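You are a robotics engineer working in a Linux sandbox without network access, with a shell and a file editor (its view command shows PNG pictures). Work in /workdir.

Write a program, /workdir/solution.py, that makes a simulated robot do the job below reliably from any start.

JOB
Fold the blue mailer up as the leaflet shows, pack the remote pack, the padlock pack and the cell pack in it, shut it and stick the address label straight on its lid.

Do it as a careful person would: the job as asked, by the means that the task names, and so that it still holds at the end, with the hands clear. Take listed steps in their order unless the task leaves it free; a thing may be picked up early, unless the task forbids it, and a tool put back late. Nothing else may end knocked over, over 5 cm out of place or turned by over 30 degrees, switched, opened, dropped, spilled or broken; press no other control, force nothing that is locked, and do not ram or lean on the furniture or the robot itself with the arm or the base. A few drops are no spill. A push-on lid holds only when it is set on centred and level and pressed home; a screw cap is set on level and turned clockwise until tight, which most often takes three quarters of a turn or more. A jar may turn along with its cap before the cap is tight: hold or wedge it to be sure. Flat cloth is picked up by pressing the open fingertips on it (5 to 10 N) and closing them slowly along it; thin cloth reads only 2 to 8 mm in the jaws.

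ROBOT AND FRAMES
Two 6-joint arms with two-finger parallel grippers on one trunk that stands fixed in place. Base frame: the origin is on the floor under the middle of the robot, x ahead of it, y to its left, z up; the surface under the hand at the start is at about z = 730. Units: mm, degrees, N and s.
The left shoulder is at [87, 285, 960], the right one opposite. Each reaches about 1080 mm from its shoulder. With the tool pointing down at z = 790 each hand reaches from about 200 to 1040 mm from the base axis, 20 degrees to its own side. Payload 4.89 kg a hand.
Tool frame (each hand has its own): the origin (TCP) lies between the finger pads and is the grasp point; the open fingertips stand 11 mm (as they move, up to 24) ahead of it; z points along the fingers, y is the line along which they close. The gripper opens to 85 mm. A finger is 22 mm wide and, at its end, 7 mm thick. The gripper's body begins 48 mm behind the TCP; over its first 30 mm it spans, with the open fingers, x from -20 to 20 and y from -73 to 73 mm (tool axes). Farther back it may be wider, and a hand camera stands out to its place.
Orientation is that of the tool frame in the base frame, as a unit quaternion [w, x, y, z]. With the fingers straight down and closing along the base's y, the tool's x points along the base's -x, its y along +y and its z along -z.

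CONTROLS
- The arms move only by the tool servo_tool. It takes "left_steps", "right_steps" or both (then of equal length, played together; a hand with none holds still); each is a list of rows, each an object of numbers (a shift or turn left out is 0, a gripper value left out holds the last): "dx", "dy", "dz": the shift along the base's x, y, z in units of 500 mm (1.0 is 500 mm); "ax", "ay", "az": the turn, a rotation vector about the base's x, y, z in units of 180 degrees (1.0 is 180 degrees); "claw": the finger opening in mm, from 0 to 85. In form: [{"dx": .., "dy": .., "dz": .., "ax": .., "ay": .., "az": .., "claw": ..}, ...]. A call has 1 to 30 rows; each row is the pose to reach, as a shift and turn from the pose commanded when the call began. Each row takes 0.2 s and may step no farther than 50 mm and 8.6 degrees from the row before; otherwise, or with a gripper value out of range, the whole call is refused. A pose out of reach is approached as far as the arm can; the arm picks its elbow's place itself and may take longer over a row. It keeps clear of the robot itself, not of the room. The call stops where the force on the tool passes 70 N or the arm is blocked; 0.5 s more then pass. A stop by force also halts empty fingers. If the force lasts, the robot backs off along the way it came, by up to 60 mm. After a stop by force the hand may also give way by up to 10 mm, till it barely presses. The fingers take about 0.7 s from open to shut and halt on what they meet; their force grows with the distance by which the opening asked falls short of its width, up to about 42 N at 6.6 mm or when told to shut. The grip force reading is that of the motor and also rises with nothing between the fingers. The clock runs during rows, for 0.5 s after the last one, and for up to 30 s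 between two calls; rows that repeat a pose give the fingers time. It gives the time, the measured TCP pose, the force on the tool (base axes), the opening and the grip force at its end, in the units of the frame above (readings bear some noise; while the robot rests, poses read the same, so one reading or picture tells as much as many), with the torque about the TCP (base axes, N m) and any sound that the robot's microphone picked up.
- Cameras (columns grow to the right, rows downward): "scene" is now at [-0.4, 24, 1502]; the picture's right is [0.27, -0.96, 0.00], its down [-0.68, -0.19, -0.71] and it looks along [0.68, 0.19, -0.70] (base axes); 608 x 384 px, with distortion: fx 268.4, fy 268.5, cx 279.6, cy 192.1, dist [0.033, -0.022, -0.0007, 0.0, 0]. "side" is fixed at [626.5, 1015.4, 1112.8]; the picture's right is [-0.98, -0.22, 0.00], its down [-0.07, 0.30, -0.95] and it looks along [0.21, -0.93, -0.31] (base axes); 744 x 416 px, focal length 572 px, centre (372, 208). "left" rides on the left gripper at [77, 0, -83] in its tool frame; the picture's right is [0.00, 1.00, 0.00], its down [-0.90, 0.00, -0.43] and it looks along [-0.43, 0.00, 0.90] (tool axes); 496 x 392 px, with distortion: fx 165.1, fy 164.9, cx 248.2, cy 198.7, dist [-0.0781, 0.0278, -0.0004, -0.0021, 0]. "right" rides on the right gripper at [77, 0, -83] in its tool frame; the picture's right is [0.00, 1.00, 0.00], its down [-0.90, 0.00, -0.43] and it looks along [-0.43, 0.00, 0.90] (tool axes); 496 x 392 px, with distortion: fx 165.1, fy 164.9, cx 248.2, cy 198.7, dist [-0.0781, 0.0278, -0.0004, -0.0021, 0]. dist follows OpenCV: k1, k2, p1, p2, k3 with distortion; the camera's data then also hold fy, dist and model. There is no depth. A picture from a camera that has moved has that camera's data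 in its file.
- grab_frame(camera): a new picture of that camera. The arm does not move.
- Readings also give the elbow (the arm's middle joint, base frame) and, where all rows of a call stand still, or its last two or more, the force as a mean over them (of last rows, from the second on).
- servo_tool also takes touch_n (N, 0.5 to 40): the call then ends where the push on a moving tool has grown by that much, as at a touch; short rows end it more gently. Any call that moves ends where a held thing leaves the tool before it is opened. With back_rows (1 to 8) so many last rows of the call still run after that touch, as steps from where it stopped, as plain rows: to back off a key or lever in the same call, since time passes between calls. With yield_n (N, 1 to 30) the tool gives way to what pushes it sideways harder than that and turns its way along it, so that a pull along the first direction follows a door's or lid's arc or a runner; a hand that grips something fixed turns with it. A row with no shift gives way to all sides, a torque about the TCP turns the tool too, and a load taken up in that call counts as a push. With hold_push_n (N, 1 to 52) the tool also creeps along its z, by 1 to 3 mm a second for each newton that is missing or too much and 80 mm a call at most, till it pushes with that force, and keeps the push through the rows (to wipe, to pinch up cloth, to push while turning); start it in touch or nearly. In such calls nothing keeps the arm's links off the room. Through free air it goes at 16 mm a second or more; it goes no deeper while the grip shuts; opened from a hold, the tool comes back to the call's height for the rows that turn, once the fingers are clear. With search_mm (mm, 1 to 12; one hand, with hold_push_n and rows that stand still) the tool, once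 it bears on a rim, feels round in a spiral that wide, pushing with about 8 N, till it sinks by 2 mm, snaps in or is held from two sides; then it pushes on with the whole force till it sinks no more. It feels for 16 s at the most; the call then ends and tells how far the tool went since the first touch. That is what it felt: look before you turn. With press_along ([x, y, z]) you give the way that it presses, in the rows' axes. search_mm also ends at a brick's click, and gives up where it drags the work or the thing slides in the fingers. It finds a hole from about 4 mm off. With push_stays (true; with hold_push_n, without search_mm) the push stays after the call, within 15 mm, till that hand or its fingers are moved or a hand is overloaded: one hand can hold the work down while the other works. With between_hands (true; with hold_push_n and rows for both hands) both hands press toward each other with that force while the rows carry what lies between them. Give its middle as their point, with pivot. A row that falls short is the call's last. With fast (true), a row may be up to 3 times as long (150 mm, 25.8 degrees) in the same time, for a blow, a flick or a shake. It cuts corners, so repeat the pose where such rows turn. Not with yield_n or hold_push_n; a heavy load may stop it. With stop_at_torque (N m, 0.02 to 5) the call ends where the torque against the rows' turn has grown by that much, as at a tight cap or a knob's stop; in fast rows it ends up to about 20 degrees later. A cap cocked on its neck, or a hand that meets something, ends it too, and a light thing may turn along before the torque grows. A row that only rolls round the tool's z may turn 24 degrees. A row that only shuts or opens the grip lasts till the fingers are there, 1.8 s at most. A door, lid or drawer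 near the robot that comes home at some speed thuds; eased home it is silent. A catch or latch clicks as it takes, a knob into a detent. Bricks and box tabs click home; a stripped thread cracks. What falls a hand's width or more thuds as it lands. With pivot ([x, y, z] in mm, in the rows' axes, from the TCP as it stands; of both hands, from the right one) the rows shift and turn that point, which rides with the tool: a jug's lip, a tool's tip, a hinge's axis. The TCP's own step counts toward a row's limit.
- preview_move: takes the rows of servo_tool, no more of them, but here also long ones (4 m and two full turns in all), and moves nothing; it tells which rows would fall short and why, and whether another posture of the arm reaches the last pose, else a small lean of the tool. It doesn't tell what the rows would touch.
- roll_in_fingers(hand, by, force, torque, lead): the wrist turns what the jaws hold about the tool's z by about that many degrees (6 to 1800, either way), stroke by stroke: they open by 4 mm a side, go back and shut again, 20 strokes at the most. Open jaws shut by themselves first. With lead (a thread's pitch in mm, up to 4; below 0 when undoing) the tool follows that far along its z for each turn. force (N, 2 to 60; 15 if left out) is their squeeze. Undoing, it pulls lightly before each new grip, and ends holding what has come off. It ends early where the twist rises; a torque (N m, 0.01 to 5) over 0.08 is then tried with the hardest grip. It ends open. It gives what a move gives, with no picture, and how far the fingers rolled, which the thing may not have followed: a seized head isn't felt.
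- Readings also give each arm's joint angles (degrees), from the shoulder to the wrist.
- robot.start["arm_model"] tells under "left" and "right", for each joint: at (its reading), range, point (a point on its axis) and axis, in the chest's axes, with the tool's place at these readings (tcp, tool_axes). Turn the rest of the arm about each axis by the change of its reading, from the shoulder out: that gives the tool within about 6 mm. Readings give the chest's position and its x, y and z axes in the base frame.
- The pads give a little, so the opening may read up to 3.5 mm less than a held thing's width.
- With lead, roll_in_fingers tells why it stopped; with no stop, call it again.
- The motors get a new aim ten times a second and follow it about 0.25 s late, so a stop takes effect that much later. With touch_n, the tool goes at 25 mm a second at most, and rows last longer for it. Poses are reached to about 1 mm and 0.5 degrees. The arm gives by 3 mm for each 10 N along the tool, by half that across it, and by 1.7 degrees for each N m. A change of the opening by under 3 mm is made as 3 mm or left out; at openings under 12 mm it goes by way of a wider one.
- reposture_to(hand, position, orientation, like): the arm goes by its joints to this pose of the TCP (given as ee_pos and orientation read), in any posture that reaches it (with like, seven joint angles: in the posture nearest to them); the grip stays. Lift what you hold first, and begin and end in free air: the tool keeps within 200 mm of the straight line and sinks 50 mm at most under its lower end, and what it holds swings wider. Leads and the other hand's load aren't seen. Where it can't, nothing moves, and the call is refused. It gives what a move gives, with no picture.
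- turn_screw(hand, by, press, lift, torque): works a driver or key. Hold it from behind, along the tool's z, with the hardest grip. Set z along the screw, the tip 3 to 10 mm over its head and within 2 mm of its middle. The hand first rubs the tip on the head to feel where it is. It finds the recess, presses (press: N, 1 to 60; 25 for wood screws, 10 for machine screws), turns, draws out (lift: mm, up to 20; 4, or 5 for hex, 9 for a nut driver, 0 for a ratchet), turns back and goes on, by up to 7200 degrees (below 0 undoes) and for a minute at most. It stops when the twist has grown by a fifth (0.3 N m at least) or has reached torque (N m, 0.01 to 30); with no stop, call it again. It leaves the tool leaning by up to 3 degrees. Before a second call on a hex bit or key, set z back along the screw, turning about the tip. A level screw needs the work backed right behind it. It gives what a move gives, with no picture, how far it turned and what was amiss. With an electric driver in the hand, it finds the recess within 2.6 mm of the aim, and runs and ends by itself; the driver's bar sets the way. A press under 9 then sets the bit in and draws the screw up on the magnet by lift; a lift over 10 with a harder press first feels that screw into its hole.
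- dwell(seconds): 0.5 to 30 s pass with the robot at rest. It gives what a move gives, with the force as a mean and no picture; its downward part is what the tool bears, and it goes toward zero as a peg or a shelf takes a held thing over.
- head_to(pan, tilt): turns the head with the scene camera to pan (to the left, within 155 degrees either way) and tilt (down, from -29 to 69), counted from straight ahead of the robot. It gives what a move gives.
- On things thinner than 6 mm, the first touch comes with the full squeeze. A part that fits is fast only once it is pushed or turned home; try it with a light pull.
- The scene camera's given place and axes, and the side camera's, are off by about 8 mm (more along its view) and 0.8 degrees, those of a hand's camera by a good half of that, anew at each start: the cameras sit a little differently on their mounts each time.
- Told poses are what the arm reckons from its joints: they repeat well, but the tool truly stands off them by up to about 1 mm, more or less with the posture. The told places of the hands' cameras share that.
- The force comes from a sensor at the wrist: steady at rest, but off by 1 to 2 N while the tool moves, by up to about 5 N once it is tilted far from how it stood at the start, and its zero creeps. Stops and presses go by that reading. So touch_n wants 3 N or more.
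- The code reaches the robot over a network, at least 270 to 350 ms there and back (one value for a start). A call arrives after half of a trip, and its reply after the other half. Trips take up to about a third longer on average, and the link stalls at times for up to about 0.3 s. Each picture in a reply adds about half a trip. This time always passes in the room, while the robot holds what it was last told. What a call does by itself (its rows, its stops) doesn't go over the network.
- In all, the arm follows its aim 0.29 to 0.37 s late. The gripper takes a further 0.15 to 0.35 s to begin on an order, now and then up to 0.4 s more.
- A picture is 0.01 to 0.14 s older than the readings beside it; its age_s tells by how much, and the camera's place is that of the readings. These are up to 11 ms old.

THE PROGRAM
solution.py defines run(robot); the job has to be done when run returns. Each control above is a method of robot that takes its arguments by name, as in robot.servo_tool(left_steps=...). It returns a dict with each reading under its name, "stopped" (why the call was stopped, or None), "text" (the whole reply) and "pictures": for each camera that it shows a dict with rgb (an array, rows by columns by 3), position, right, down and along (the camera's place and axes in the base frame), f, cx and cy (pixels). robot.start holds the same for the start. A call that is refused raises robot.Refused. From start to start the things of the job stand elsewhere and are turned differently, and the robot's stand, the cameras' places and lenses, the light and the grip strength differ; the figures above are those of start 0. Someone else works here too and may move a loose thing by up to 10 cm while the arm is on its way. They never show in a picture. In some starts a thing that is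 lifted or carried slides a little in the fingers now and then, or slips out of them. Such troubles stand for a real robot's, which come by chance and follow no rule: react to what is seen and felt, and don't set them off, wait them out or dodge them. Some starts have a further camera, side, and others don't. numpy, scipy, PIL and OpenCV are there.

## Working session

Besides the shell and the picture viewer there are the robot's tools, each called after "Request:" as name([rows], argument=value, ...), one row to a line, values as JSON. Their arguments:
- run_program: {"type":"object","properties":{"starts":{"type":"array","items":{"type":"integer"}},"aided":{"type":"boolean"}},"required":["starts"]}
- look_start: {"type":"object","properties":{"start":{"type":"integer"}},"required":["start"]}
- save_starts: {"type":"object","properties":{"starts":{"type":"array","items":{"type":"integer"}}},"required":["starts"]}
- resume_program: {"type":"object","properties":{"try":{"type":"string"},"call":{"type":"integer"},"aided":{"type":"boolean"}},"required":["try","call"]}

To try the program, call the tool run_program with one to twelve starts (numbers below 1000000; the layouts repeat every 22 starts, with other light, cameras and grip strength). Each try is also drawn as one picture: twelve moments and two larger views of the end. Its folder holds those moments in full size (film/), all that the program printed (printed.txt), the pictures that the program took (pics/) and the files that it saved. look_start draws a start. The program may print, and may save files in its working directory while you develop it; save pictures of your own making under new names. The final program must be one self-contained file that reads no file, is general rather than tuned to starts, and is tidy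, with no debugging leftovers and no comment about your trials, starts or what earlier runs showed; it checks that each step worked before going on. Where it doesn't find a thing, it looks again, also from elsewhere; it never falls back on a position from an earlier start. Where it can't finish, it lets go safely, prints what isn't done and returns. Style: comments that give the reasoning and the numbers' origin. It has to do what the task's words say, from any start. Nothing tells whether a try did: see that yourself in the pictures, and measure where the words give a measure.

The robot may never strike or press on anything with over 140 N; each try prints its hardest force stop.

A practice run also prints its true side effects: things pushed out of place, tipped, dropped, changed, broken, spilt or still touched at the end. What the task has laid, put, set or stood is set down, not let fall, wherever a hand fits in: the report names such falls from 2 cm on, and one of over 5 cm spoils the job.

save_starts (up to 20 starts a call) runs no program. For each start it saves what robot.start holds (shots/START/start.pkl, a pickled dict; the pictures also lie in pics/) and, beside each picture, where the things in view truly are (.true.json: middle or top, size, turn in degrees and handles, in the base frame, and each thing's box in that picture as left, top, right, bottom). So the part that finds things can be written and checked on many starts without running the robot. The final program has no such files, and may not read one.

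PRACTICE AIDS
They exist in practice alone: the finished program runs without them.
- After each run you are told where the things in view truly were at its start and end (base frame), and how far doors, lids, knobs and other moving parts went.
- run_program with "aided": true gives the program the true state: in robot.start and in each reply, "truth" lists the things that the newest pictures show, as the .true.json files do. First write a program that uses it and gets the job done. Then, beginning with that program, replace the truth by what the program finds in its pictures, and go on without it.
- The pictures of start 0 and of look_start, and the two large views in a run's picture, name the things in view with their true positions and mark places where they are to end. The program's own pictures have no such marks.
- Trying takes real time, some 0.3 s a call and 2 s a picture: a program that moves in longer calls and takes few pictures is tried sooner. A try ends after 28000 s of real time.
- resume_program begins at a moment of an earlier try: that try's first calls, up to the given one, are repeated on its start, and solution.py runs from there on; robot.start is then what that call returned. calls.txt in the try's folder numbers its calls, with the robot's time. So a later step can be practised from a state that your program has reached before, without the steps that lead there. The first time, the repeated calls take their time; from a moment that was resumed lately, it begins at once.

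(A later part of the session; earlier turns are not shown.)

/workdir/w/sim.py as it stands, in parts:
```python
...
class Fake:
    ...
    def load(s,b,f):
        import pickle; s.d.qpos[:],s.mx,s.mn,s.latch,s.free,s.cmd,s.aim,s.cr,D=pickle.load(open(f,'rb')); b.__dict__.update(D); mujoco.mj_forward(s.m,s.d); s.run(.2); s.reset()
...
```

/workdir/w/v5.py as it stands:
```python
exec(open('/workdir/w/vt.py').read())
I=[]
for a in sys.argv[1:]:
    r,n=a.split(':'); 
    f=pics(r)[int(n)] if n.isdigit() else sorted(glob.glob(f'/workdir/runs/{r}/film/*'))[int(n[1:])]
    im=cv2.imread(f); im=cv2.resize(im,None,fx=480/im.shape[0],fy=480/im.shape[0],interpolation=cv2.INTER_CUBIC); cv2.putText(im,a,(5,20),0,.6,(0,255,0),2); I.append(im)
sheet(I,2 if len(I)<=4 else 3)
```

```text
truly, parts that move: blue mailer left front ear turns from 90 (shut) to 0 (open) degrees: -0 at the start, -0 to 172 on the way, 89.4 at the end; blue mailer left outer wall turns from 90 (shut) to 0 (open) degrees: -0 at the start, -0 to 90.4 on the way, 89.6 at the end; blue mailer left wall top turns from 90 (shut) to 0 (open) degrees: -0 at the start, -0 to 99 on the way, 93.5 at the end; blue mailer left inner wall turns from 90 (shut) to 0 (open) degrees: -0 at the start, -0 to 109.5 on the way, 85.8 at the end; blue mailer front wall turns from 90 (shut) to 0 (open) degrees: 0 at the start, 0 to 95.2 on the way, 89.3 at the end; blue mailer left back ear turns from 90 (shut) to 0 (open) degrees: 0 at the start, -12.8 to 172 on the way, 89.5 at the end; blue mailer back wall turns from 90 (shut) to 0 (open) degrees: -0 at the start, -0 to 148.8 on the way, 91.1 at the end; blue mailer right front ear turns from 90 (shut) to 0 (open) degrees: -0 at the start, -0 to 172 on the way, 89.4 at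 the end
Could not clear the work place: a pose was out of reach.
Could not clear the work place: something slipped out of the right hand.
Could not lay the label on the lid: something slipped out of the left hand.
The label lies 2 mm from the middle of the lid, turned by -4 degrees.
The mailer is folded, packed, shut and labelled.

start 32: the program ran to its end; ended at 877 s after 462 calls; force stops 0; side effects: none; picture: runs/038_start32/film.png
truly, at the start (base frame, mm): blue mailer middle [697.0, 234.0, 731.0], turned -107.0 degrees; remote pack middle [682.0, -34.0, 739.0], turned 48.0 degrees; blue mailer inside top [701.0, 233.0, 733.0], turned -107.0 degrees; padlock pack middle [900.0, 20.0, 738.0], turned 167.0 degrees; cell pack middle [1001.0, -31.0, 738.0], turned 122.0 degrees; address label middle [835.0, 485.0, 806.0], turned -87.0 degrees; blue mailer left front ear middle [651.0, 365.0, 731.0], turned to -0.0 degrees (shut 90.0, open 0.0); blue mailer front wall middle [618.0, 258.0, 731.0], turned to -0.0 degrees (shut 90.0, open 0.0); blue mailer left outer wall middle [733.0, 354.0, 731.0], turned to -0.0 degrees (shut 90.0, open 0.0); blue mailer left wall top middle [742.0, 388.0, 731.0], turned to -0.0 degrees (shut 90.0, open 0.0); blue mailer right front ear middle [587.0, 150.0, 731.0], turned to -0.0 degrees (shut 90.0, open 0.0); blue mailer left inner wall middle [752.0, 420.0, 731.0], turned to -0.0 degrees (shut 90.0, open 0.0); blue mailer right inner wall middle [642.0, 49.0, 731.0], turned to -0.0 degrees (shut 90.0, open 0.0); green lead middle [727.0, -120.0, 734.0]; blue mailer right wall top middle [651.0, 81.0, 731.0], turned to -0.0 degrees (shut 90.0, open 0.0); blue mailer left back ear middle [807.0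, 319.0, 731.0], turned to 0.0 degrees (shut 90.0, open 0.0)
truly, at the end (base frame, mm): blue mailer middle [685.0, 219.0, 731.0], turned -91.0 degrees; remote pack middle [692.0, 268.0, 742.0], turned 88.0 degrees; blue mailer inside top [689.0, 219.0, 733.0], turned -91.0 degrees; padlock pack middle [691.0, 166.0, 741.0], turned 92.0 degrees; cell pack middle [690.0, 215.0, 741.0], turned 90.0 degrees; address label middle [687.0, 222.0, 794.0], turned -90.0 degrees; blue mailer left wall top middle [686.0, 310.0, 794.0], turned to 91.7 degrees (shut 90.0, open 0.0); blue mailer left front ear middle [657.0, 310.0, 762.0], turned to 89.4 degrees (shut 90.0, open 0.0); blue mailer left outer wall middle [686.0, 313.0, 763.0], turned to 89.6 degrees (shut 90.0, open 0.0); blue mailer left lid wing middle [688.0, 300.0, 769.0], turned to 93.8 degrees (shut 90.0, open 0.0); blue mailer left inner wall middle [686.0, 306.0, 764.0], turned to 87.7 degrees (shut 90.0, open 0.0); blue mailer left back ear middle [715.0, 309.0, 761.0], turned to 89.5 degrees (shut 90.0, open 0.0); white lead middle [726.0, -330.0, 734.0]; label feeder middle [863.0, 487.0, 767.0], turned -88.0 degrees; blue mailer lid middle [686.0, 219.0, 792.0], turned to 91.5 degrees (shut 90.0, open 0.0); blue mailer front wall middle [633.0, 220.0, 763.0], turned to 89.3 degrees (shut 90.0, open 0.0)
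truly, parts that move: blue mailer left front ear turns from 90 (shut) to 0 (open) degrees: -0 at the start, -0 to 172 on the way, 89.4 at the end; blue mailer front wall turns from 90 (shut) to 0 (open) degrees: -0 at the start, -0 to 95.5 on the way, 89.3 at the end; blue mailer left outer wall turns from 90 (shut) to 0 (open) degrees: -0 at the start, -0 to 90.4 on the way, 89.6 at the end; blue mailer left wall top turns from 90 (shut) to 0 (open) degrees: -0 at the start, -0 to 98.5 on the way, 91.7 at the end; blue mailer right front ear turns from 90 (shut) to 0 (open) degrees: -0 at the start, -0 to 172 on the way, 89.4 at the end; blue mailer left inner wall turns from 90 (shut) to 0 (open) degrees: -0 at the start, -0 to 108.4 on the way, 87.7 at the end; blue mailer right inner wall turns from 90 (shut) to 0 (open) degrees: -0 at the start, -0 to 106 on the way, 91.7 at the end; blue mailer right wall top turns from 90 (shut) to 0 (open) degrees: -0 at the start, -0 to 98.4 on the way, 87.7 at the end
The label lies 4 mm from the middle of the lid, turned by 1 degrees.
The mailer is folded, packed, shut and labelled.

start 33: the program ran to its end; ended at 849 s after 430 calls; force stops 0; side effects: none; picture: runs/038_start33/film.png
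truly, at the start (base frame, mm): blue mailer middle [698.0, 237.0, 731.0], turned -77.0 degrees; remote pack middle [667.0, -30.0, 739.0], turned -154.0 degrees; blue mailer inside top [702.0, 238.0, 733.0], turned -77.0 degrees; padlock pack middle [791.0, -17.0, 738.0], turned 23.0 degrees; cell pack middle [919.0, 64.0, 738.0], turned 59.0 degrees; address label middle [901.0, 533.0, 806.0], turned -105.0 degrees; blue mailer left inner wall middle [656.0, 426.0, 731.0], turned to -0.0 degrees (shut 90.0, open 0.0); blue mailer left wall top middle [664.0, 393.0, 731.0], turned to -0.0 degrees (shut 90.0, open 0.0); blue mailer left outer wall middle [671.0, 359.0, 731.0], turned to -0.0 degrees (shut 90.0, open 0.0); blue mailer left front ear middle [594.0, 329.0, 731.0], turned to -0.0 degrees (shut 90.0, open 0.0); blue mailer left back ear middle [753.0, 365.0, 731.0], turned to 0.0 degrees (shut 90.0, open 0.0); green lead middle [727.0, -120.0, 734.0]; black lead middle [727.0, -225.0, 734.0]; blue mailer left lid wing middle [836.0, 375.0, 731.0], turned to 0.0 degrees (shut 90.0, open 0.0); blue mailer right front ear middle [643.0, 110.0, 731.0], turned to -0.0 degrees (shut 90.0, open 0.0); blue mailer right inner wall middle [740.0, 48.0, 731.0], turned to -0.0 degrees (shut 90.0, open 0.0)
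truly, at the end (base frame, mm): blue mailer middle [685.0, 215.0, 731.0], turned -91.0 degrees; remote pack middle [694.0, 267.0, 742.0], turned -93.0 degrees; blue mailer inside top [689.0, 215.0, 733.0], turned -91.0 degrees; padlock pack middle [691.0, 161.0, 741.0], turned 91.0 degrees; cell pack middle [691.0, 210.0, 741.0], turned -91.0 degrees; address label middle [687.0, 217.0, 794.0], turned -89.0 degrees; blue mailer left wall top middle [687.0, 306.0, 794.0], turned to 92.5 degrees (shut 90.0, open 0.0); blue mailer left front ear middle [658.0, 306.0, 762.0], turned to 89.4 degrees (shut 90.0, open 0.0); blue mailer left outer wall middle [687.0, 309.0, 763.0], turned to 89.6 degrees (shut 90.0, open 0.0); blue mailer left lid wing middle [688.0, 296.0, 769.0], turned to 94.3 degrees (shut 90.0, open 0.0); blue mailer left inner wall middle [687.0, 302.0, 764.0], turned to 86.9 degrees (shut 90.0, open 0.0); blue mailer left back ear middle [715.0, 305.0, 761.0], turned to 89.5 degrees (shut 90.0, open 0.0); white lead middle [726.0, -330.0, 734.0]; blue mailer lid middle [685.0, 215.0, 792.0], turned to 91.5 degrees (shut 90.0, open 0.0); blue mailer front wall middle [633.0, 217.0, 763.0], turned to 89.2 degrees (shut 90.0, open 0.0); blue mailer tuck flap middle [636.0, 217.0, 762.0], turned to 88.1 degrees (shut 90.0, open 0.0)
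truly, parts that move: blue mailer left inner wall turns from 90 (shut) to 0 (open) degrees: -0 at the start, -0 to 107.9 on the way, 86.9 at the end; blue mailer left wall top turns from 90 (shut) to 0 (open) degrees: -0 at the start, -0 to 99.4 on the way, 92.5 at the end; blue mailer left outer wall turns from 90 (shut) to 0 (open) degrees: -0 at the start, -0 to 90.4 on the way, 89.6 at the end; blue mailer left front ear turns from 90 (shut) to 0 (open) degrees: -0 at the start, -0 to 172 on the way, 89.4 at the end; blue mailer left back ear turns from 90 (shut) to 0 (open) degrees: 0 at the start, -13.2 to 172 on the way, 89.5 at the end; blue mailer left lid wing turns from 90 (shut) to 0 (open) degrees: 0 at the start, -1.5 to 163.6 on the way, 94.3 at the end; blue mailer right front ear turns from 90 (shut) to 0 (open) degrees: -0 at the start, -0 to 172 on the way, 89.4 at the end; blue mailer right inner wall turns from 90 (shut) to 0 (open) degrees: -0 at the start, -0 to 109.5 on the way, 92.5 at the end
The label lies 3 mm from the middle of the lid, turned by 2 degrees.
The mailer is folded, packed, shut and labelled.

start 34: the program ran to its end; ended at 958 s after 489 calls; force stops 0; side effects: none; picture: runs/038_start34/film.png
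truly, at the start (base frame, mm): blue mailer middle [761.0, 234.0, 731.0], turned -74.0 degrees; remote pack middle [730.0, -49.0, 739.0], turned -88.0 degrees; blue mailer inside top [764.0, 235.0, 733.0], turned -74.0 degrees; padlock pack middle [848.0, -30.0, 738.0], turned 26.0 degrees; cell pack middle [994.0, 86.0, 738.0], turned 52.0 degrees; address label middle [922.0, 485.0, 806.0], turned -66.0 degrees; blue mailer left front ear middle [652.0, 321.0, 731.0], turned to -0.0 degrees (shut 90.0, open 0.0); green lead middle [777.0, -120.0, 734.0]; blue mailer front wall middle [681.0, 212.0, 731.0], turned to 0.0 degrees (shut 90.0, open 0.0); blue mailer left outer wall middle [727.0, 355.0, 731.0], turned to -0.0 degrees (shut 90.0, open 0.0); blue mailer left wall top middle [718.0, 388.0, 731.0], turned to -0.0 degrees (shut 90.0, open 0.0); blue mailer left inner wall middle [709.0, 421.0, 731.0], turned to -0.0 degrees (shut 90.0, open 0.0); black lead middle [777.0, -225.0, 734.0]; blue mailer right front ear middle [712.0, 104.0, 731.0], turned to -0.0 degrees (shut 90.0, open 0.0); blue mailer right inner wall middle [812.0, 48.0, 731.0], turned to -0.0 degrees (shut 90.0, open 0.0); green plug middle [878.0, -94.0, 737.0], turned -90.0 degrees
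truly, at the end (base frame, mm): blue mailer middle [719.0, 217.0, 731.0], turned -89.0 degrees; remote pack middle [722.0, 268.0, 742.0], turned -89.0 degrees; blue mailer inside top [723.0, 217.0, 733.0], turned -89.0 degrees; padlock pack middle [725.0, 163.0, 741.0], turned 93.0 degrees; cell pack middle [723.0, 213.0, 741.0], turned 91.0 degrees; address label middle [830.0, 375.0, 806.0], turned -41.0 degrees; blue mailer left wall top middle [718.0, 308.0, 794.0], turned to 92.2 degrees (shut 90.0, open 0.0); blue mailer left front ear middle [689.0, 307.0, 762.0], turned to 89.4 degrees (shut 90.0, open 0.0); blue mailer left outer wall middle [718.0, 311.0, 763.0], turned to 89.6 degrees (shut 90.0, open 0.0); blue mailer left lid wing middle [720.0, 299.0, 769.0], turned to 91.6 degrees (shut 90.0, open 0.0); blue mailer left inner wall middle [718.0, 304.0, 764.0], turned to 87.1 degrees (shut 90.0, open 0.0); blue mailer left back ear middle [746.0, 308.0, 761.0], turned to 89.5 degrees (shut 90.0, open 0.0); label feeder middle [870.0, 421.0, 767.0], turned -41.0 degrees; blue mailer lid middle [719.0, 217.0, 792.0], turned to 91.5 degrees (shut 90.0, open 0.0); white lead middle [776.0, -330.0, 734.0]; blue mailer front wall middle [667.0, 217.0, 763.0], turned to 89.2 degrees (shut 90.0, open 0.0)
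truly, parts that move: blue mailer left front ear turns from 90 (shut) to 0 (open) degrees: -0 at the start, -0 to 172 on the way, 89.4 at the end; blue mailer front wall turns from 90 (shut) to 0 (open) degrees: 0 at the start, 0 to 96.4 on the way, 89.2 at the end; blue mailer left outer wall turns from 90 (shut) to 0 (open) degrees: -0 at the start, -0 to 90.4 on the way, 89.6 at the end; blue mailer left wall top turns from 90 (shut) to 0 (open) degrees: -0 at the start, -0 to 99.2 on the way, 92.2 at the end; blue mailer left inner wall turns from 90 (shut) to 0 (open) degrees: -0 at the start, -0 to 109.6 on the way, 87.1 at the end; blue mailer right front ear turns from 90 (shut) to 0 (open) degrees: -0 at the start, -0 to 172 on the way, 89.4 at the end; blue mailer right inner wall turns from 90 (shut) to 0 (open) degrees: -0 at the start, -0 to 109.7 on the way, 94.3 at the end; blue mailer left back ear turns from 90 (shut) to 0 (open) degrees: 0 at the start, -12.7 to 172 on the way, 89.5 at the end
Could not lay the label on the lid: something slipped out of the left hand.
Could not lay the label on the lid: a pose was out of reach.
Could not lay the label on the lid: a pose was out of reach.
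Could not lay the label on the lid: a pose was out of reach.
Could not lay the label on the lid: a pose was out of reach.
Not done: lay the label on the lid; press the label down

start 37: the program ran to its end; ended at 951 s after 519 calls; force stops 0; side effects: none; picture: runs/038_start37/film.png
truly, at the start (base frame, mm): blue mailer middle [774.0, 244.0, 731.0], turned -84.0 degrees; remote pack middle [752.0, -38.0, 739.0], turned -81.0 degrees; blue mailer inside top [778.0, 245.0, 733.0], turned -84.0 degrees; padlock pack middle [1009.0, 105.0, 738.0], turned -144.0 degrees; cell pack middle [924.0, 28.0, 738.0], turned -158.0 degrees; address label middle [871.0, 520.0, 806.0], turned -85.0 degrees; blue mailer left front ear middle [681.0, 347.0, 731.0], turned to -0.0 degrees (shut 90.0, open 0.0); green lead middle [777.0, -120.0, 734.0]; blue mailer front wall middle [692.0, 235.0, 731.0], turned to 0.0 degrees (shut 90.0, open 0.0); blue mailer left inner wall middle [753.0, 437.0, 731.0], turned to -0.0 degrees (shut 90.0, open 0.0); blue mailer left wall top middle [757.0, 403.0, 731.0], turned to -0.0 degrees (shut 90.0, open 0.0); black lead middle [777.0, -225.0, 734.0]; blue mailer left outer wall middle [761.0, 369.0, 731.0], turned to -0.0 degrees (shut 90.0, open 0.0); white lead middle [776.0, -330.0, 734.0]; green plug middle [878.0, -146.0, 737.0], turned -90.0 degrees; black plug middle [868.0, -199.0, 737.0], turned -90.0 degrees
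truly, at the end (base frame, mm): blue mailer middle [723.0, 220.0, 731.0], turned -92.0 degrees; remote pack middle [730.0, 268.0, 742.0], turned -93.0 degrees; blue mailer inside top [727.0, 220.0, 733.0], turned -92.0 degrees; padlock pack middle [737.0, 168.0, 741.0], turned 94.0 degrees; cell pack middle [727.0, 216.0, 741.0], turned 88.0 degrees; address label middle [728.0, 220.0, 794.0], turned -95.0 degrees; blue mailer left wall top middle [726.0, 310.0, 794.0], turned to 93.0 degrees (shut 90.0, open 0.0); blue mailer left front ear middle [696.0, 311.0, 762.0], turned to 89.4 degrees (shut 90.0, open 0.0); blue mailer left outer wall middle [726.0, 313.0, 763.0], turned to 89.6 degrees (shut 90.0, open 0.0); blue mailer left lid wing middle [727.0, 300.0, 769.0], turned to 93.4 degrees (shut 90.0, open 0.0); blue mailer left inner wall middle [726.0, 306.0, 763.0], turned to 86.3 degrees (shut 90.0, open 0.0); blue mailer left back ear middle [754.0, 309.0, 761.0], turned to 89.5 degrees (shut 90.0, open 0.0); blue mailer lid middle [723.0, 220.0, 792.0], turned to 91.5 degrees (shut 90.0, open 0.0); white lead middle [776.0, -330.0, 734.0]; label feeder middle [879.0, 522.0, 767.0], turned -84.0 degrees; blue mailer front wall middle [671.0, 221.0, 763.0], turned to 89.3 degrees (shut 90.0, open 0.0)
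truly, parts that move: blue mailer left front ear turns from 90 (shut) to 0 (open) degrees: -0 at the start, -0 to 172 on the way, 89.4 at the end; blue mailer front wall turns from 90 (shut) to 0 (open) degrees: 0 at the start, 0 to 94.5 on the way, 89.3 at the end; blue mailer left inner wall turns from 90 (shut) to 0 (open) degrees: -0 at the start, -0 to 109.5 on the way, 86.3 at the end; blue mailer left wall top turns from 90 (shut) to 0 (open) degrees: -0 at the start, -0 to 99.5 on the way, 93 at the end; blue mailer left outer wall turns from 90 (shut) to 0 (open) degrees: -0 at the start, -0 to 90.4 on the way, 89.6 at the end; blue mailer back wall turns from 90 (shut) to 0 (open) degrees: -0 at the start, -0 to 148.4 on the way, 91.2 at the end; blue mailer right outer wall turns from 90 (shut) to 0 (open) degrees: -0 at the start, -0.1 to 90.4 on the way, 89.6 at the end; blue mailer right back ear turns from 90 (shut) to 0 (open) degrees: 0 at the start, -27.8 to 171.8 on the way, 89.5 at the end
Could not clear the work place: the padlock pack is not in the left hand.
Could not lay the label on the lid: something slipped out of the left hand.
The label lies 1 mm from the middle of the lid, turned by -4 degrees.
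The mailer is folded, packed, shut and labelled.

start 38: the program ran to its end; ended at 953 s after 490 calls; force stops 0; side effects: none; picture: runs/038_start38/film.png
truly, at the start (base frame, mm): blue mailer middle [787.0, 301.0, 731.0], turned -68.0 degrees; remote pack middle [729.0, 35.0, 739.0], turned -31.0 degrees; blue mailer inside top [790.0, 302.0, 733.0], turned -68.0 degrees; padlock pack middle [820.0, 8.0, 738.0], turned -107.0 degrees; cell pack middle [986.0, 86.0, 738.0], turned 153.0 degrees; address label middle [938.0, 551.0, 806.0], turned -79.0 degrees; green lead middle [777.0, -70.0, 734.0]; black lead middle [777.0, -175.0, 734.0]; blue mailer left front ear middle [669.0, 375.0, 731.0], turned to -0.0 degrees (shut 90.0, open 0.0); white lead middle [776.0, -280.0, 734.0]; blue mailer left inner wall middle [714.0, 481.0, 731.0], turned to -0.0 degrees (shut 90.0, open 0.0); blue mailer left wall top middle [727.0, 449.0, 731.0], turned to -0.0 degrees (shut 90.0, open 0.0); blue mailer left outer wall middle [740.0, 417.0, 731.0], turned to -0.0 degrees (shut 90.0, open 0.0); blue mailer front wall middle [710.0, 270.0, 731.0], turned to 0.0 degrees (shut 90.0, open 0.0); green plug middle [878.0, -96.0, 737.0], turned -90.0 degrees; black plug middle [868.0, -149.0, 737.0], turned -90.0 degrees
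truly, at the end (base frame, mm): blue mailer middle [723.0, 221.0, 731.0], turned -91.0 degrees; remote pack middle [731.0, 269.0, 742.0], turned -93.0 degrees; blue mailer inside top [727.0, 221.0, 733.0], turned -91.0 degrees; padlock pack middle [730.0, 166.0, 741.0], turned -87.0 degrees; cell pack middle [729.0, 216.0, 741.0], turned 89.0 degrees; address label middle [726.0, 221.0, 794.0], turned -93.0 degrees; blue mailer left wall top middle [725.0, 312.0, 794.0], turned to 92.0 degrees (shut 90.0, open 0.0); blue mailer left front ear middle [695.0, 312.0, 762.0], turned to 89.4 degrees (shut 90.0, open 0.0); blue mailer left outer wall middle [725.0, 315.0, 763.0], turned to 89.6 degrees (shut 90.0, open 0.0); blue mailer left lid wing middle [726.0, 302.0, 769.0], turned to 94.4 degrees (shut 90.0, open 0.0); blue mailer left inner wall middle [724.0, 308.0, 764.0], turned to 87.3 degrees (shut 90.0, open 0.0); blue mailer left back ear middle [753.0, 311.0, 761.0], turned to 89.5 degrees (shut 90.0, open 0.0); blue mailer lid middle [723.0, 221.0, 792.0], turned to 91.5 degrees (shut 90.0, open 0.0); blue mailer front wall middle [671.0, 222.0, 763.0], turned to 89.3 degrees (shut 90.0, open 0.0); blue mailer tuck flap middle [674.0, 222.0, 762.0], turned to 88.1 degrees (shut 90.0, open 0.0); white lead middle [776.0, -280.0, 734.0]
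truly, parts that move: blue mailer left front ear turns from 90 (shut) to 0 (open) degrees: -0 at the start, -0 to 172 on the way, 89.4 at the end; blue mailer left inner wall turns from 90 (shut) to 0 (open) degrees: -0 at the start, -0 to 109.8 on the way, 87.3 at the end; blue mailer left wall top turns from 90 (shut) to 0 (open) degrees: -0 at the start, -0 to 99.3 on the way, 92 at the end; blue mailer left outer wall turns from 90 (shut) to 0 (open) degrees: -0 at the start, -0 to 90.4 on the way, 89.6 at the end; blue mailer front wall turns from 90 (shut) to 0 (open) degrees: 0 at the start, 0 to 96.5 on the way, 89.3 at the end; blue mailer left back ear turns from 90 (shut) to 0 (open) degrees: 0 at the start, -12.5 to 172 on the way, 89.5 at the end; blue mailer right outer wall turns from 90 (shut) to 0 (open) degrees: -0 at the start, -2.5 to 90.4 on the way, 89.6 at the end; blue mailer right back ear turns from 90 (shut) to 0 (open) degrees: 0 at the start, -28.7 to 172 on the way, 89.5 at the end
Could not clear the work place: the fingers came down on something beside the remote pack.
The label lies 1 mm from the middle of the lid, turned by -2 degrees.
The mailer is folded, packed, shut and labelled.

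start 39: the program ran to its end; ended at 913 s after 462 calls; force stops 0; side effects: none; picture: runs/038_start39/film.png
truly, at the start (base frame, mm): blue mailer middle [799.0, 290.0, 731.0], turned -102.0 degrees; remote pack middle [695.0, 24.0, 739.0], turned 134.0 degrees; blue mailer inside top [803.0, 289.0, 733.0], turned -102.0 degrees; padlock pack middle [886.0, 45.0, 738.0], turned -35.0 degrees; cell pack middle [1047.0, 106.0, 738.0], turned 151.0 degrees; address label middle [915.0, 544.0, 806.0], turned -92.0 degrees; blue mailer left front ear middle [742.0, 417.0, 731.0], turned to -0.0 degrees (shut 90.0, open 0.0); blue mailer front wall middle [718.0, 307.0, 731.0], turned to 0.0 degrees (shut 90.0, open 0.0); green lead middle [777.0, -70.0, 734.0]; black lead middle [777.0, -175.0, 734.0]; blue mailer right front ear middle [696.0, 197.0, 731.0], turned to -0.0 degrees (shut 90.0, open 0.0); blue mailer left outer wall middle [825.0, 412.0, 731.0], turned to -0.0 degrees (shut 90.0, open 0.0); blue mailer left wall top middle [832.0, 446.0, 731.0], turned to -0.0 degrees (shut 90.0, open 0.0); blue mailer left inner wall middle [839.0, 480.0, 731.0], turned to -0.0 degrees (shut 90.0, open 0.0); blue mailer right inner wall middle [758.0, 101.0, 731.0], turned to -0.0 degrees (shut 90.0, open 0.0); white lead middle [776.0, -280.0, 734.0]
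truly, at the end (base frame, mm): blue mailer middle [722.0, 222.0, 731.0], turned -90.0 degrees; remote pack middle [729.0, 271.0, 742.0], turned 90.0 degrees; blue mailer inside top [726.0, 222.0, 733.0], turned -90.0 degrees; padlock pack middle [730.0, 168.0, 741.0], turned -87.0 degrees; cell pack middle [728.0, 218.0, 741.0], turned 90.0 degrees; address label middle [725.0, 222.0, 794.0], turned -90.0 degrees; blue mailer left wall top middle [722.0, 312.0, 794.0], turned to 92.8 degrees (shut 90.0, open 0.0); blue mailer left front ear middle [693.0, 312.0, 762.0], turned to 89.4 degrees (shut 90.0, open 0.0); blue mailer left outer wall middle [722.0, 316.0, 763.0], turned to 89.6 degrees (shut 90.0, open 0.0); blue mailer left lid wing middle [724.0, 303.0, 769.0], turned to 91.5 degrees (shut 90.0, open 0.0); blue mailer left inner wall middle [722.0, 308.0, 764.0], turned to 86.5 degrees (shut 90.0, open 0.0); blue mailer left back ear middle [750.0, 312.0, 761.0], turned to 89.5 degrees (shut 90.0, open 0.0); blue mailer lid middle [723.0, 222.0, 792.0], turned to 91.5 degrees (shut 90.0, open 0.0); blue mailer front wall middle [670.0, 222.0, 763.0], turned to 89.3 degrees (shut 90.0, open 0.0); blue mailer tuck flap middle [673.0, 222.0, 762.0], turned to 88.1 degrees (shut 90.0, open 0.0); white lead middle [776.0, -280.0, 734.0]
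truly, parts that move: blue mailer left front ear turns from 90 (shut) to 0 (open) degrees: -0 at the start, -0 to 172 on the way, 89.4 at the end; blue mailer front wall turns from 90 (shut) to 0 (open) degrees: 0 at the start, 0 to 96.6 on the way, 89.3 at the end; blue mailer right front ear turns from 90 (shut) to 0 (open) degrees: -0 at the start, -0 to 172 on the way, 89.4 at the end; blue mailer left outer wall turns from 90 (shut) to 0 (open) degrees: -0 at the start, -0 to 90.4 on the way, 89.6 at the end; blue mailer left wall top turns from 90 (shut) to 0 (open) degrees: -0 at the start, -0 to 99.4 on the way, 92.8 at the end; blue mailer left inner wall turns from 90 (shut) to 0 (open) degrees: -0 at the start, -0 to 104.2 on the way, 86.5 at the end; blue mailer right inner wall turns from 90 (shut) to 0 (open) degrees: -0 at the start, -0 to 109.5 on the way, 93.5 at the end; blue mailer right outer wall turns from 90 (shut) to 0 (open) degrees: -0 at the start, -0 to 90.4 on the way, 89.6 at the end
The label lies 1 mm from the middle of the lid, turned by -1 degrees.
The mailer is folded, packed, shut and labelled.
```

```bash
cd /workdir; for s in 22 24 28 29 31 32 37 23; do echo "--- $s"; sed -n '/^== 10/,$p' runs/038_start$s/log.txt | grep -E "take|see.*add|hold_over" | w/fl | cut -c1-140 | head -6; done; for s in 4 5 8 13 14; do echo "--- $s"; grep -E " take[0-9]" runs/036_start$s/log.txt | cut -c1-100; done
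```

```text
--- 22
  see#406 add 1.00 err(1.0,0.1,0.2)
#407 take3 L(132,230,81)w30
#408 take4 L(155,243,76)w30
#409 take5 L(154,242,74)w4 FL(-4,1,2)
#410 take6 L(155,242,130)w0 STOP:in row 10 : the held thing left the tool lab(139,236,76,28,0)
EXC Trouble('something slipped out of the left hand') @ move:652 < take:1713 < lay:1757
--- 24
  see#381 add 1.00 err(-3.0,-0.5,-0.1)
#382 take3 L(204,215,80)w30
#383 take4 L(229,223,77)w30
#384 take5 L(228,223,74)w2
#385 take6 L(230,223,109)w0 STOP:in row 7 : the held thing left the tool lab(244,228,76,17,0)
EXC Trouble('something slipped out of the left hand') @ move:652 < take:1713 < lay:1757
--- 28
  see#380 add 1.00 err(0.7,1.3,0.3)
#381 take3 L(210,335,80)w30 FL(0,3,6)
#382 take4 L(233,321,76)w30 FL(0,4,6)
#383 take5 L(232,322,74)w4 FL(-5,5,6)
#384 take6 L(234,319,124)w1 FL(3,1,-7) lab(248,310,117,-30,23)
#388 hold_over7 L(119,168,130)w0 FL(1,3,5) STOP:in row 11 : the held thing left the tool lab(143,202,76,32,0)
--- 29
  see#382 add 1.00 err(0.0,0.9,0.4)
#383 take3 L(206,305,80)w30
#384 take4 L(230,297,76)w30
#385 take5 L(229,297,74)w4 FL(-5,1,1)
#386 take6 L(230,296,130)w0 STOP:in row 10 : the held thing left the tool lab(214,300,76,-19,0)
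EXC Trouble('something slipped out of the left hand') @ move:652 < take:1713 < lay:1757
--- 31
  see#488 add 1.00 err(-2.6,0.9,0.7)
#489 take3 L(122,263,81)w30
#490 take4 L(147,263,77)w30
#491 take5 L(146,263,74)w2 FL(-5,3,0)
#492 take6 L(148,263,113)w0 STOP:in row 8 : the held thing left the tool lab(159,262,76,-1,0)
EXC Trouble('something slipped out of the left hand') @ move:652 < take:1713 < lay:1757
--- 32
  see#410 add 1.00 err(0.9,0.7,0.2)
#411 take3 L(107,267,78)w30 FR(3,2,2)
#412 take4 L(134,269,76)w30 FR(3,2,2)
#413 take5 L(133,269,73)w4 FL(-5,1,0) FR(3,2,2)
#414 take6 L(134,269,130)w0 lab(146,269,121,4,35)
#418 hold_over7 L(-6,0,101)w0 lab(6,0,92,-1,35)
--- 37
  see#452 add 1.00 err(-1.0,0.6,0.3)
#453 take3 L(99,302,80)w30
#454 take4 L(125,305,77)w30
#455 take5 L(124,305,74)w3
#456 take6 L(125,305,130)w0 STOP:in row 10 : the held thing left the tool lab(109,304,76,7,0)
EXC Trouble('something slipped out of the left hand') @ move:652 < take:1713 < lay:1757
--- 23
  see#392 add 1.00 err(-2.6,0.1,0.5)
#393 take3 L(218,235,80)w30
#394 take4 L(243,241,76)w30
#395 take5 L(242,241,74)w2 FL(-6,0,0)
#396 take6 L(243,241,131)w0 lab(257,243,120,12,34)
#400 hold_over7 L(-6,0,101)w0 lab(9,-2,91,0,35)
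--- 4
#455 take3 L(188,377,80)w30
#456 take4 L(211,367,76)w30
#457 take5 L(210,367,73)w3 FL(-6,-1,1)
#458 take6 L(211,367,130)w0 lab(224,362,120,-23,34)
--- 5
#412 take3 L(170,313,79)w30
#413 take4 L(195,308,76)w30
#414 take5 L(195,308,74)w4 FL(-7,0,1)
#415 take6 L(195,308,130)w0 lab(207,306,120,-11,34)
--- 8
#358 take3 L(195,219,80)w30
#359 take4 L(220,217,77)w30
#360 take5 L(219,217,74)w4 FL(-7,1,0)
#361 take6 L(220,216,130)w0 lab(233,215,121,-5,35)
--- 13
#473 take3 L(134,238,80)w30
#474 take4 L(160,240,77)w30
#475 take5 L(159,240,74)w4
#476 take6 L(160,240,130)w0 lab(172,240,121,5,35)
--- 14
#400 take3 L(132,311,80)w30
#401 take4 L(159,308,77)w30
#402 take5 L(158,308,74)w4
#403 take6 L(159,308,130)w0 lab(171,307,120,-8,35)
```

```bash
cd /workdir; python - <<'E'
import json,glob
for f in glob.glob('shots/2/pics/*.true.json')[:4]:
    d=json.load(open(f)); d=d if isinstance(d,list) else d['things']
    for t in d:
        if 'label' in t['name']: print(t)
E
grep -h "take" runs/038_start29/log.txt | grep -E " take[0-9]" | cut -c1-130; grep -h -E " take[0-9]" runs/038_start24/log.txt | cut -c1-130;  python w/v5.py 038_start29:380 038_start29:382 038_start28:386 038_start24:381
```

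```text
{'name': 'address label', 'centre': [926.0, 446.0, 806.0], 'size': [89.0, 44.0, 0.0], 'yaw': -72.0, 'tilt': 0, 'foot_top_z': [805.0, 806.0], 'box': [146, 297, 202, 338]}
{'name': 'address label', 'centre': [926.0, 446.0, 806.0], 'size': [89.0, 44.0, 0.0], 'yaw': -72.0, 'tilt': 0, 'foot_top_z': [805.0, 806.0], 'box': [221, 144, 243, 152]}
{'name': 'address label', 'centre': [926.0, 446.0, 806.0], 'size': [89.0, 44.0, 0.0], 'yaw': -72.0, 'tilt': 0, 'foot_top_z': [805.0, 806.0], 'box': [427, 294, 470, 311]}
{'name': 'address label', 'centre': [926.0, 446.0, 806.0], 'size': [89.0, 44.0, 0.0], 'yaw': -72.0, 'tilt': 0, 'foot_top_z': [805.0, 806.0]}
#383 take3 L(206,305,80)w30
#384 take4 L(230,297,76)w30
#385 take5 L(229,297,74)w4 FL(-5,1,1)
#386 take6 L(230,296,130)w0 STOP:in row 10 : the held thing left the tool lab(214,300,76,-19,0)
#398 take3 L(175,314,80)w30
#399 take4 L(200,305,77)w30
#400 take5 L(199,306,74)w4
#401 take6 L(202,304,124)w0 FL(4,-2,-12) lab(219,298,117,-18,23)
#427 take3 L(140,323,80)w30
#428 take4 L(165,314,76)w30
#429 take5 L(164,315,73)w4 FL(-5,1,1)
#430 take6 L(167,314,124)w1 FL(4,-1,-12) lab(184,308,117,-19,23)
#455 take3 L(107,335,80)w30
#456 take4 L(131,326,77)w30
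#457 take5 L(130,327,74)w4 FL(-5,1,1)
#458 take6 L(134,325,125)w0 FL(-4,0,-5) lab(151,318,117,-19,24)
#483 take3 L(75,344,80)w30
#484 take4 L(100,336,77)w30
#485 take5 L(99,336,74)w4 FL(-5,1,0)
#486 take6 L(102,336,124)w1 FL(3,-1,-11) lab(119,330,117,-20,23)
#382 take3 L(204,215,80)w30
#383 take4 L(229,223,77)w30
#384 take5 L(228,223,74)w2
#385 take6 L(230,223,109)w0 STOP:in row 7 : the held thing left the tool lab(244,228,76,17,0)
#397 take3 L(203,216,80)w30
#398 take4 L(228,224,76)w30
#399 take5 L(227,224,74)w2
#400 take6 L(228,224,118)w0 STOP:in row 9 : the held thing left the tool lab(235,226,76,16,0)
#412 take3 L(194,214,80)w30
#413 take4 L(219,222,77)w30
#414 take5 L(218,221,74)w2
#415 take6 L(220,221,119)w0 STOP:in row 9 : the held thing left the tool lab(229,224,76,16,0)
#427 take3 L(188,213,79)w30
#428 take4 L(213,221,76)w30
#429 take5 L(212,221,74)w2
#430 take6 L(213,221,125)w0 STOP:in row 10 : the held thing left the tool lab(216,221,76,16,0)
#442 take3 L(175,210,80)w30
#443 take4 L(200,218,76)w30
#444 take5 L(199,218,74)w2
#445 take6 L(200,217,124)w0 STOP:in row 10 : the held thing left the tool lab(204,217,76,16,0)
```

View /workdir/w/m.jpg

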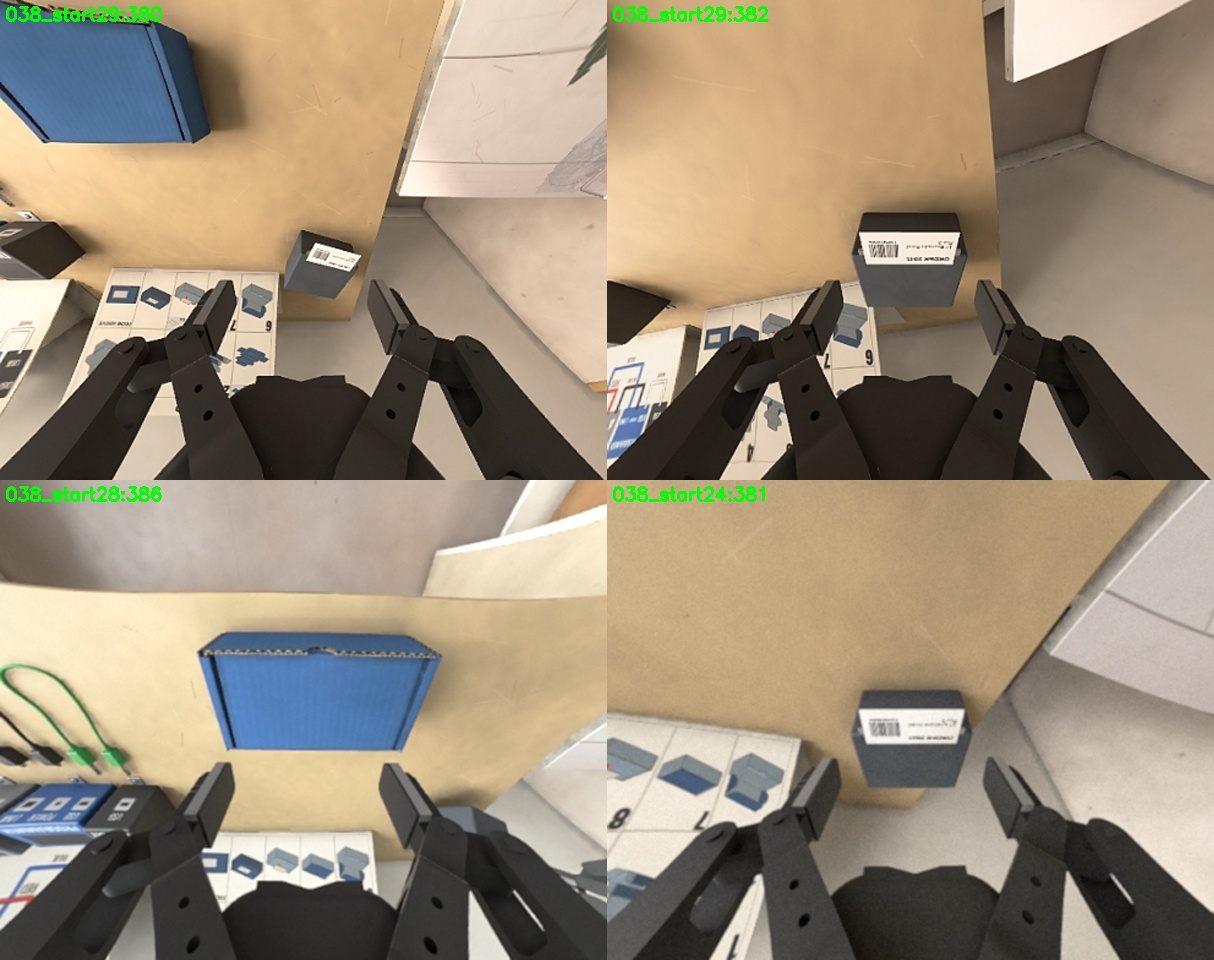

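```bash
cd /workdir; cat p/7_label.py; cat p/8_run.py; cat w/build; cat w/ed.py
```

```text
# ---------------------------------------------------------------- labelling

DEPTH = 8       # how far the label's near edge goes in between the fingers
PITCH = 35      # their slope while they hold it; any flatter and their links would meet the lid
TOP = WALL + BOARD      # the shut lid's upper face


class Sloping:
    """The label in the hand, in a sloping plane through this point; its state counts within that plane."""

    def __init__(self, R, p):
        self.R, self.p = R, p

    def faces(self, state):
        return [(face, self.R @ R, self.p + self.R @ (p - (0, 0, TABLE))) for face, R, p in LABEL.faces(state)]


class Labelling:
    """The leaflet's step 8: the label goes in the middle of the lid, its long side across."""

    def __init__(self, scene):
        self.scene, self.arms = scene, scene.arms
        self.begun = False

    @staticmethod
    def grip(frame, u, z, opening=0):
        return frame.tip((u, 0, z), ry(PITCH - 90) @ ACROSS, opening)

    def find(self):
        """The label's state on its feeder, from a search of the table and a close look."""
        scene = self.scene
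        for place in ((780, 450, 260), (720, 540, 280), (800, 330, 300)):
            view = scene.view_from(LEFT, ROOM.tip(place, ry(-15) @ DOWN, 85))
            state, sure = scene.table.find(LABEL, 'white', [view], FEEDER)
            for _ in range(3 * (sure > .4)):
                view = scene.view_from(LEFT, Frame(state).tip((-30, 0, 64), ry(-20) @ DOWN, 85))
                before, (state, sure) = state, scene.table.locate(LABEL, 'white', [view], state, 100)
                if sure < .5:
                    break
                if apart(state, before) < 20:
                    return state
        raise Trouble('the address label was not found')

    def take(self):
        """Pinch the middle of the long edge that overhangs the feeder, and peel the label off upward."""
        arms, frame, u = self.arms, Frame(self.find()), DEPTH - LABEL.size[0] / 2
        arms.move(LEFT, [self.grip(frame, *p, 30) for p in ((-70, 54), (-55, 16), (-40, 4))])
        arms.move(LEFT, self.grip(frame, u, .5, 30), step=10, wait=1)
        arms.move(LEFT, self.grip(frame, u, .5, 0), wait=4)
        arms.move(LEFT, [self.grip(frame, u, z, 0) for z in (8, 24, 54)], step=6, loaded=True)

    def hold_over(self, frame, u, z):
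        """Hold the label over the lid and measure with the right camera how it sits in the fingers. Returns the
        function that gives the hand's poses, corrected for that."""
        scene, slope = self.scene, frame.R @ ry(PITCH)

        def middle(u, z):
            return frame.p + frame.R @ (u, 0, z) + slope[:, 0] * (LABEL.size[0] / 2 - DEPTH)
        self.arms.move(LEFT, [self.grip(frame, u, z + 30), self.grip(frame, u, z)], step=20, wait=1, loaded=True)
        shape = Sloping(slope, middle(u, z))
        for back in (0, 25):
            view = scene.view_from(RIGHT, scene.frame(RIGHT).tip((55 + back, -10, TOP + 90), rx(-20) @ ACROSS, 85))
            shade = shade_of('white', view, scene.table)
            shade = cv2.morphologyEx(shade, cv2.MORPH_CLOSE, disc(7))       # fills in the print
            seat, share = max((fit(shape, dict(x=0, y=y, yaw=yaw), [view], [shade], dict(x=10, y=15, yaw=15),
                                   reaches=(12, 8, 5, 3, 2, 2), dim=0) for y in (0, -12, 12) for yaw in (0, -15, 15)),
                              key=lambda t: t[1])
            if share > .45:
                break
        else:
            raise Trouble('the label does not show in the left hand')
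        undo = slope @ rz(-seat['yaw']) @ slope.T

        def corrected(u, z, opening=0):
            p, R, _ = self.grip(frame, u, z, opening)
            return middle(u, z) + undo @ (p - middle(u, z) - slope @ (seat['x'], seat['y'], 0)), undo @ R, opening
        return corrected

    def on_lid(self):
        """How the label lies on the lid (u, v, turn), or None if it isn't there."""
        scene = self.scene
        view = scene.look(RIGHT, station=in_front)
        frame = scene.frame()
        state, sure = scene.table.locate(LABEL, 'white', [view], {**frame.state(0, 0), 'z': TOP}, 40)
        return (*frame.local(placed(state)[1])[:2], wrap(state['yaw'] - scene.box['yaw'], 180)) if sure > .5 else None

    def lay(self):
        """Set the label's far edge on the lid, pin it there with the right hand, and draw the left hand's lower
        finger out from under it; the glue clings to that finger."""
        arms, scene = self.arms, self.scene
        arms.move(LEFT, REST[LEFT])
        if self.begun and self.on_lid():
            return
        self.take()
        self.begun = True
        scene.look(RIGHT, station=in_front)
        arms.move(RIGHT, standby(scene.frame(RIGHT)))
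        frame, free = scene.frame(), LABEL.size[0] - DEPTH
        # The fingers' ends when the far edge touches; the lid's middle is 2 mm behind the bottom's.
        u, z = 2 + LABEL.size[0] / 2 - free * cosd(PITCH), TOP + free * sind(PITCH)
        grip = self.hold_over(frame, u, z + 15)

        def pin(v, z):
            return frame.tip((18, v, TOP + z), rx(25) @ ry(10) @ rz(90) @ DOWN, 0, (-11, 0, 0))
        arms.move(RIGHT, pin(-70, 70))
        arms.move(LEFT, grip(u, z + 15), wait=1, loaded=True)
        arms.move(LEFT, grip(u, z), step=5, wait=1, loaded=True)
        # Going lower swings the label down about its far edge, and leaves room for the lower finger to open.
        u, z = u - 3, TOP + 12
        arms.move(LEFT, grip(u, z), step=3, wait=1)
        arms.move(RIGHT, [pin(-10, 25), pin(-10, 6)], wait=2)
        arms.move(RIGHT, pin(-10, 6), wait=5, hold_push_n=4, push_stays=True)
        arms.move(LEFT, grip(u, z, 13), wait=4)
        arms.move(LEFT, [grip(u - back, z, 13) for back in (8, 16, 40)], step=4)
        arms.move(LEFT, [grip(u - 46, z + 50, 13), standby(frame)])
        arms.lift_off(RIGHT, pin(-10, 40))
        if not self.on_lid():
            raise Trouble('the label does not lie on the lid')

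    def press(self):
        """Dab the label down in its middle and toward its corners, with a press that the lid bears."""
        arms, lying = self.arms, self.on_lid()
        if not lying:
            raise Trouble('the label does not lie on the lid')
        frame = Frame(self.scene.frame().state(*lying))
        for u, v in ((0, 0), (10, -32), (-10, -32), (-10, 32), (10, 32)):
            def dab(z):
                return frame.tip((u, v, TOP + z), ry(-5) @ rx(10) @ DOWN, 0)
            arms.move(RIGHT, dab(20), wait=3)
            arms.move(RIGHT, dab(5), step=8)
            arms.move(RIGHT, dab(5), wait=6, hold_push_n=7)
            arms.lift_off(RIGHT, dab(20))
        u, v, turn = self.on_lid() or lying
        print(f'The label lies {np.hypot(u - 2, v):.0f} mm from the middle of the lid, turned by {turn:.0f} degrees.')


# ---------------------------------------------------------------- the job

def plan(scene, folding, packing, labelling):
    return [('find the things', scene.survey),
            ('clear the work place', packing.make_room),
            ('raise the back and front walls', folding.raise_ends),
            ('fold the right side', folding.fold_right),
            ('fold the left side', folding.fold_left),
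            *[(f'pack the {name}', lambda name=name: packing.stow(name)) for name in PACKS],
            ('fold the tuck and the wings', folding.fold_flaps),
            ('shut the lid', folding.shut_lid),
            ('lay the label on the lid', labelling.lay),
            ('press the label down', labelling.press)]


def run(robot):
    scene = Scene(Arms(robot))
    folding = Folding(scene)
    steps = plan(scene, folding, Packing(scene, folding), Labelling(scene))
    for k, (what, step) in enumerate(steps):
        # Each step begins by looking at how things stand, so after a mishap it can simply be begun again.
        for _ in range(5):
            try:
                step()
                break
            except (Trouble, robot.Refused) as trouble:
                print(f'Could not {what}: {trouble}.')
                scene.let_go()
        else:
            print('Not done:', '; '.join(what for what, _ in steps[k:]))
            return
    scene.let_go()
    print('The mailer is folded, packed, shut and labelled.')
#!/bin/bash
# w/build -> final ; w/build dev "CHEAT=1;UPTO=99;RESUME=None" -> with logging
cd /workdir; cat p/[0-9]*.py > solution.py
if [ "$1" = dev ]; then cat w/dev.py >> solution.py; echo "CHEAT=0;UPTO=99;RESUME=None" >> solution.py; echo "$2" >> solution.py; fi
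python -m pyflakes solution.py 2>/dev/null | head; python -c "import ast;ast.parse(open('solution.py').read())"
def sub(f,a,b,n=1):
    s=open(f).read(); assert s.count(a)>=1,(f,a); assert n!=1 or s.count(a)==1,(f,a,s.count(a)); open(f,'w').write(s.replace(a,b))
G,V,M,S,F,P,L,R=('p/'+n+'.py' for n in '1_geo 2_vision 3_motion 4_scene 5_fold 6_pack 7_label 8_run'.split())
```

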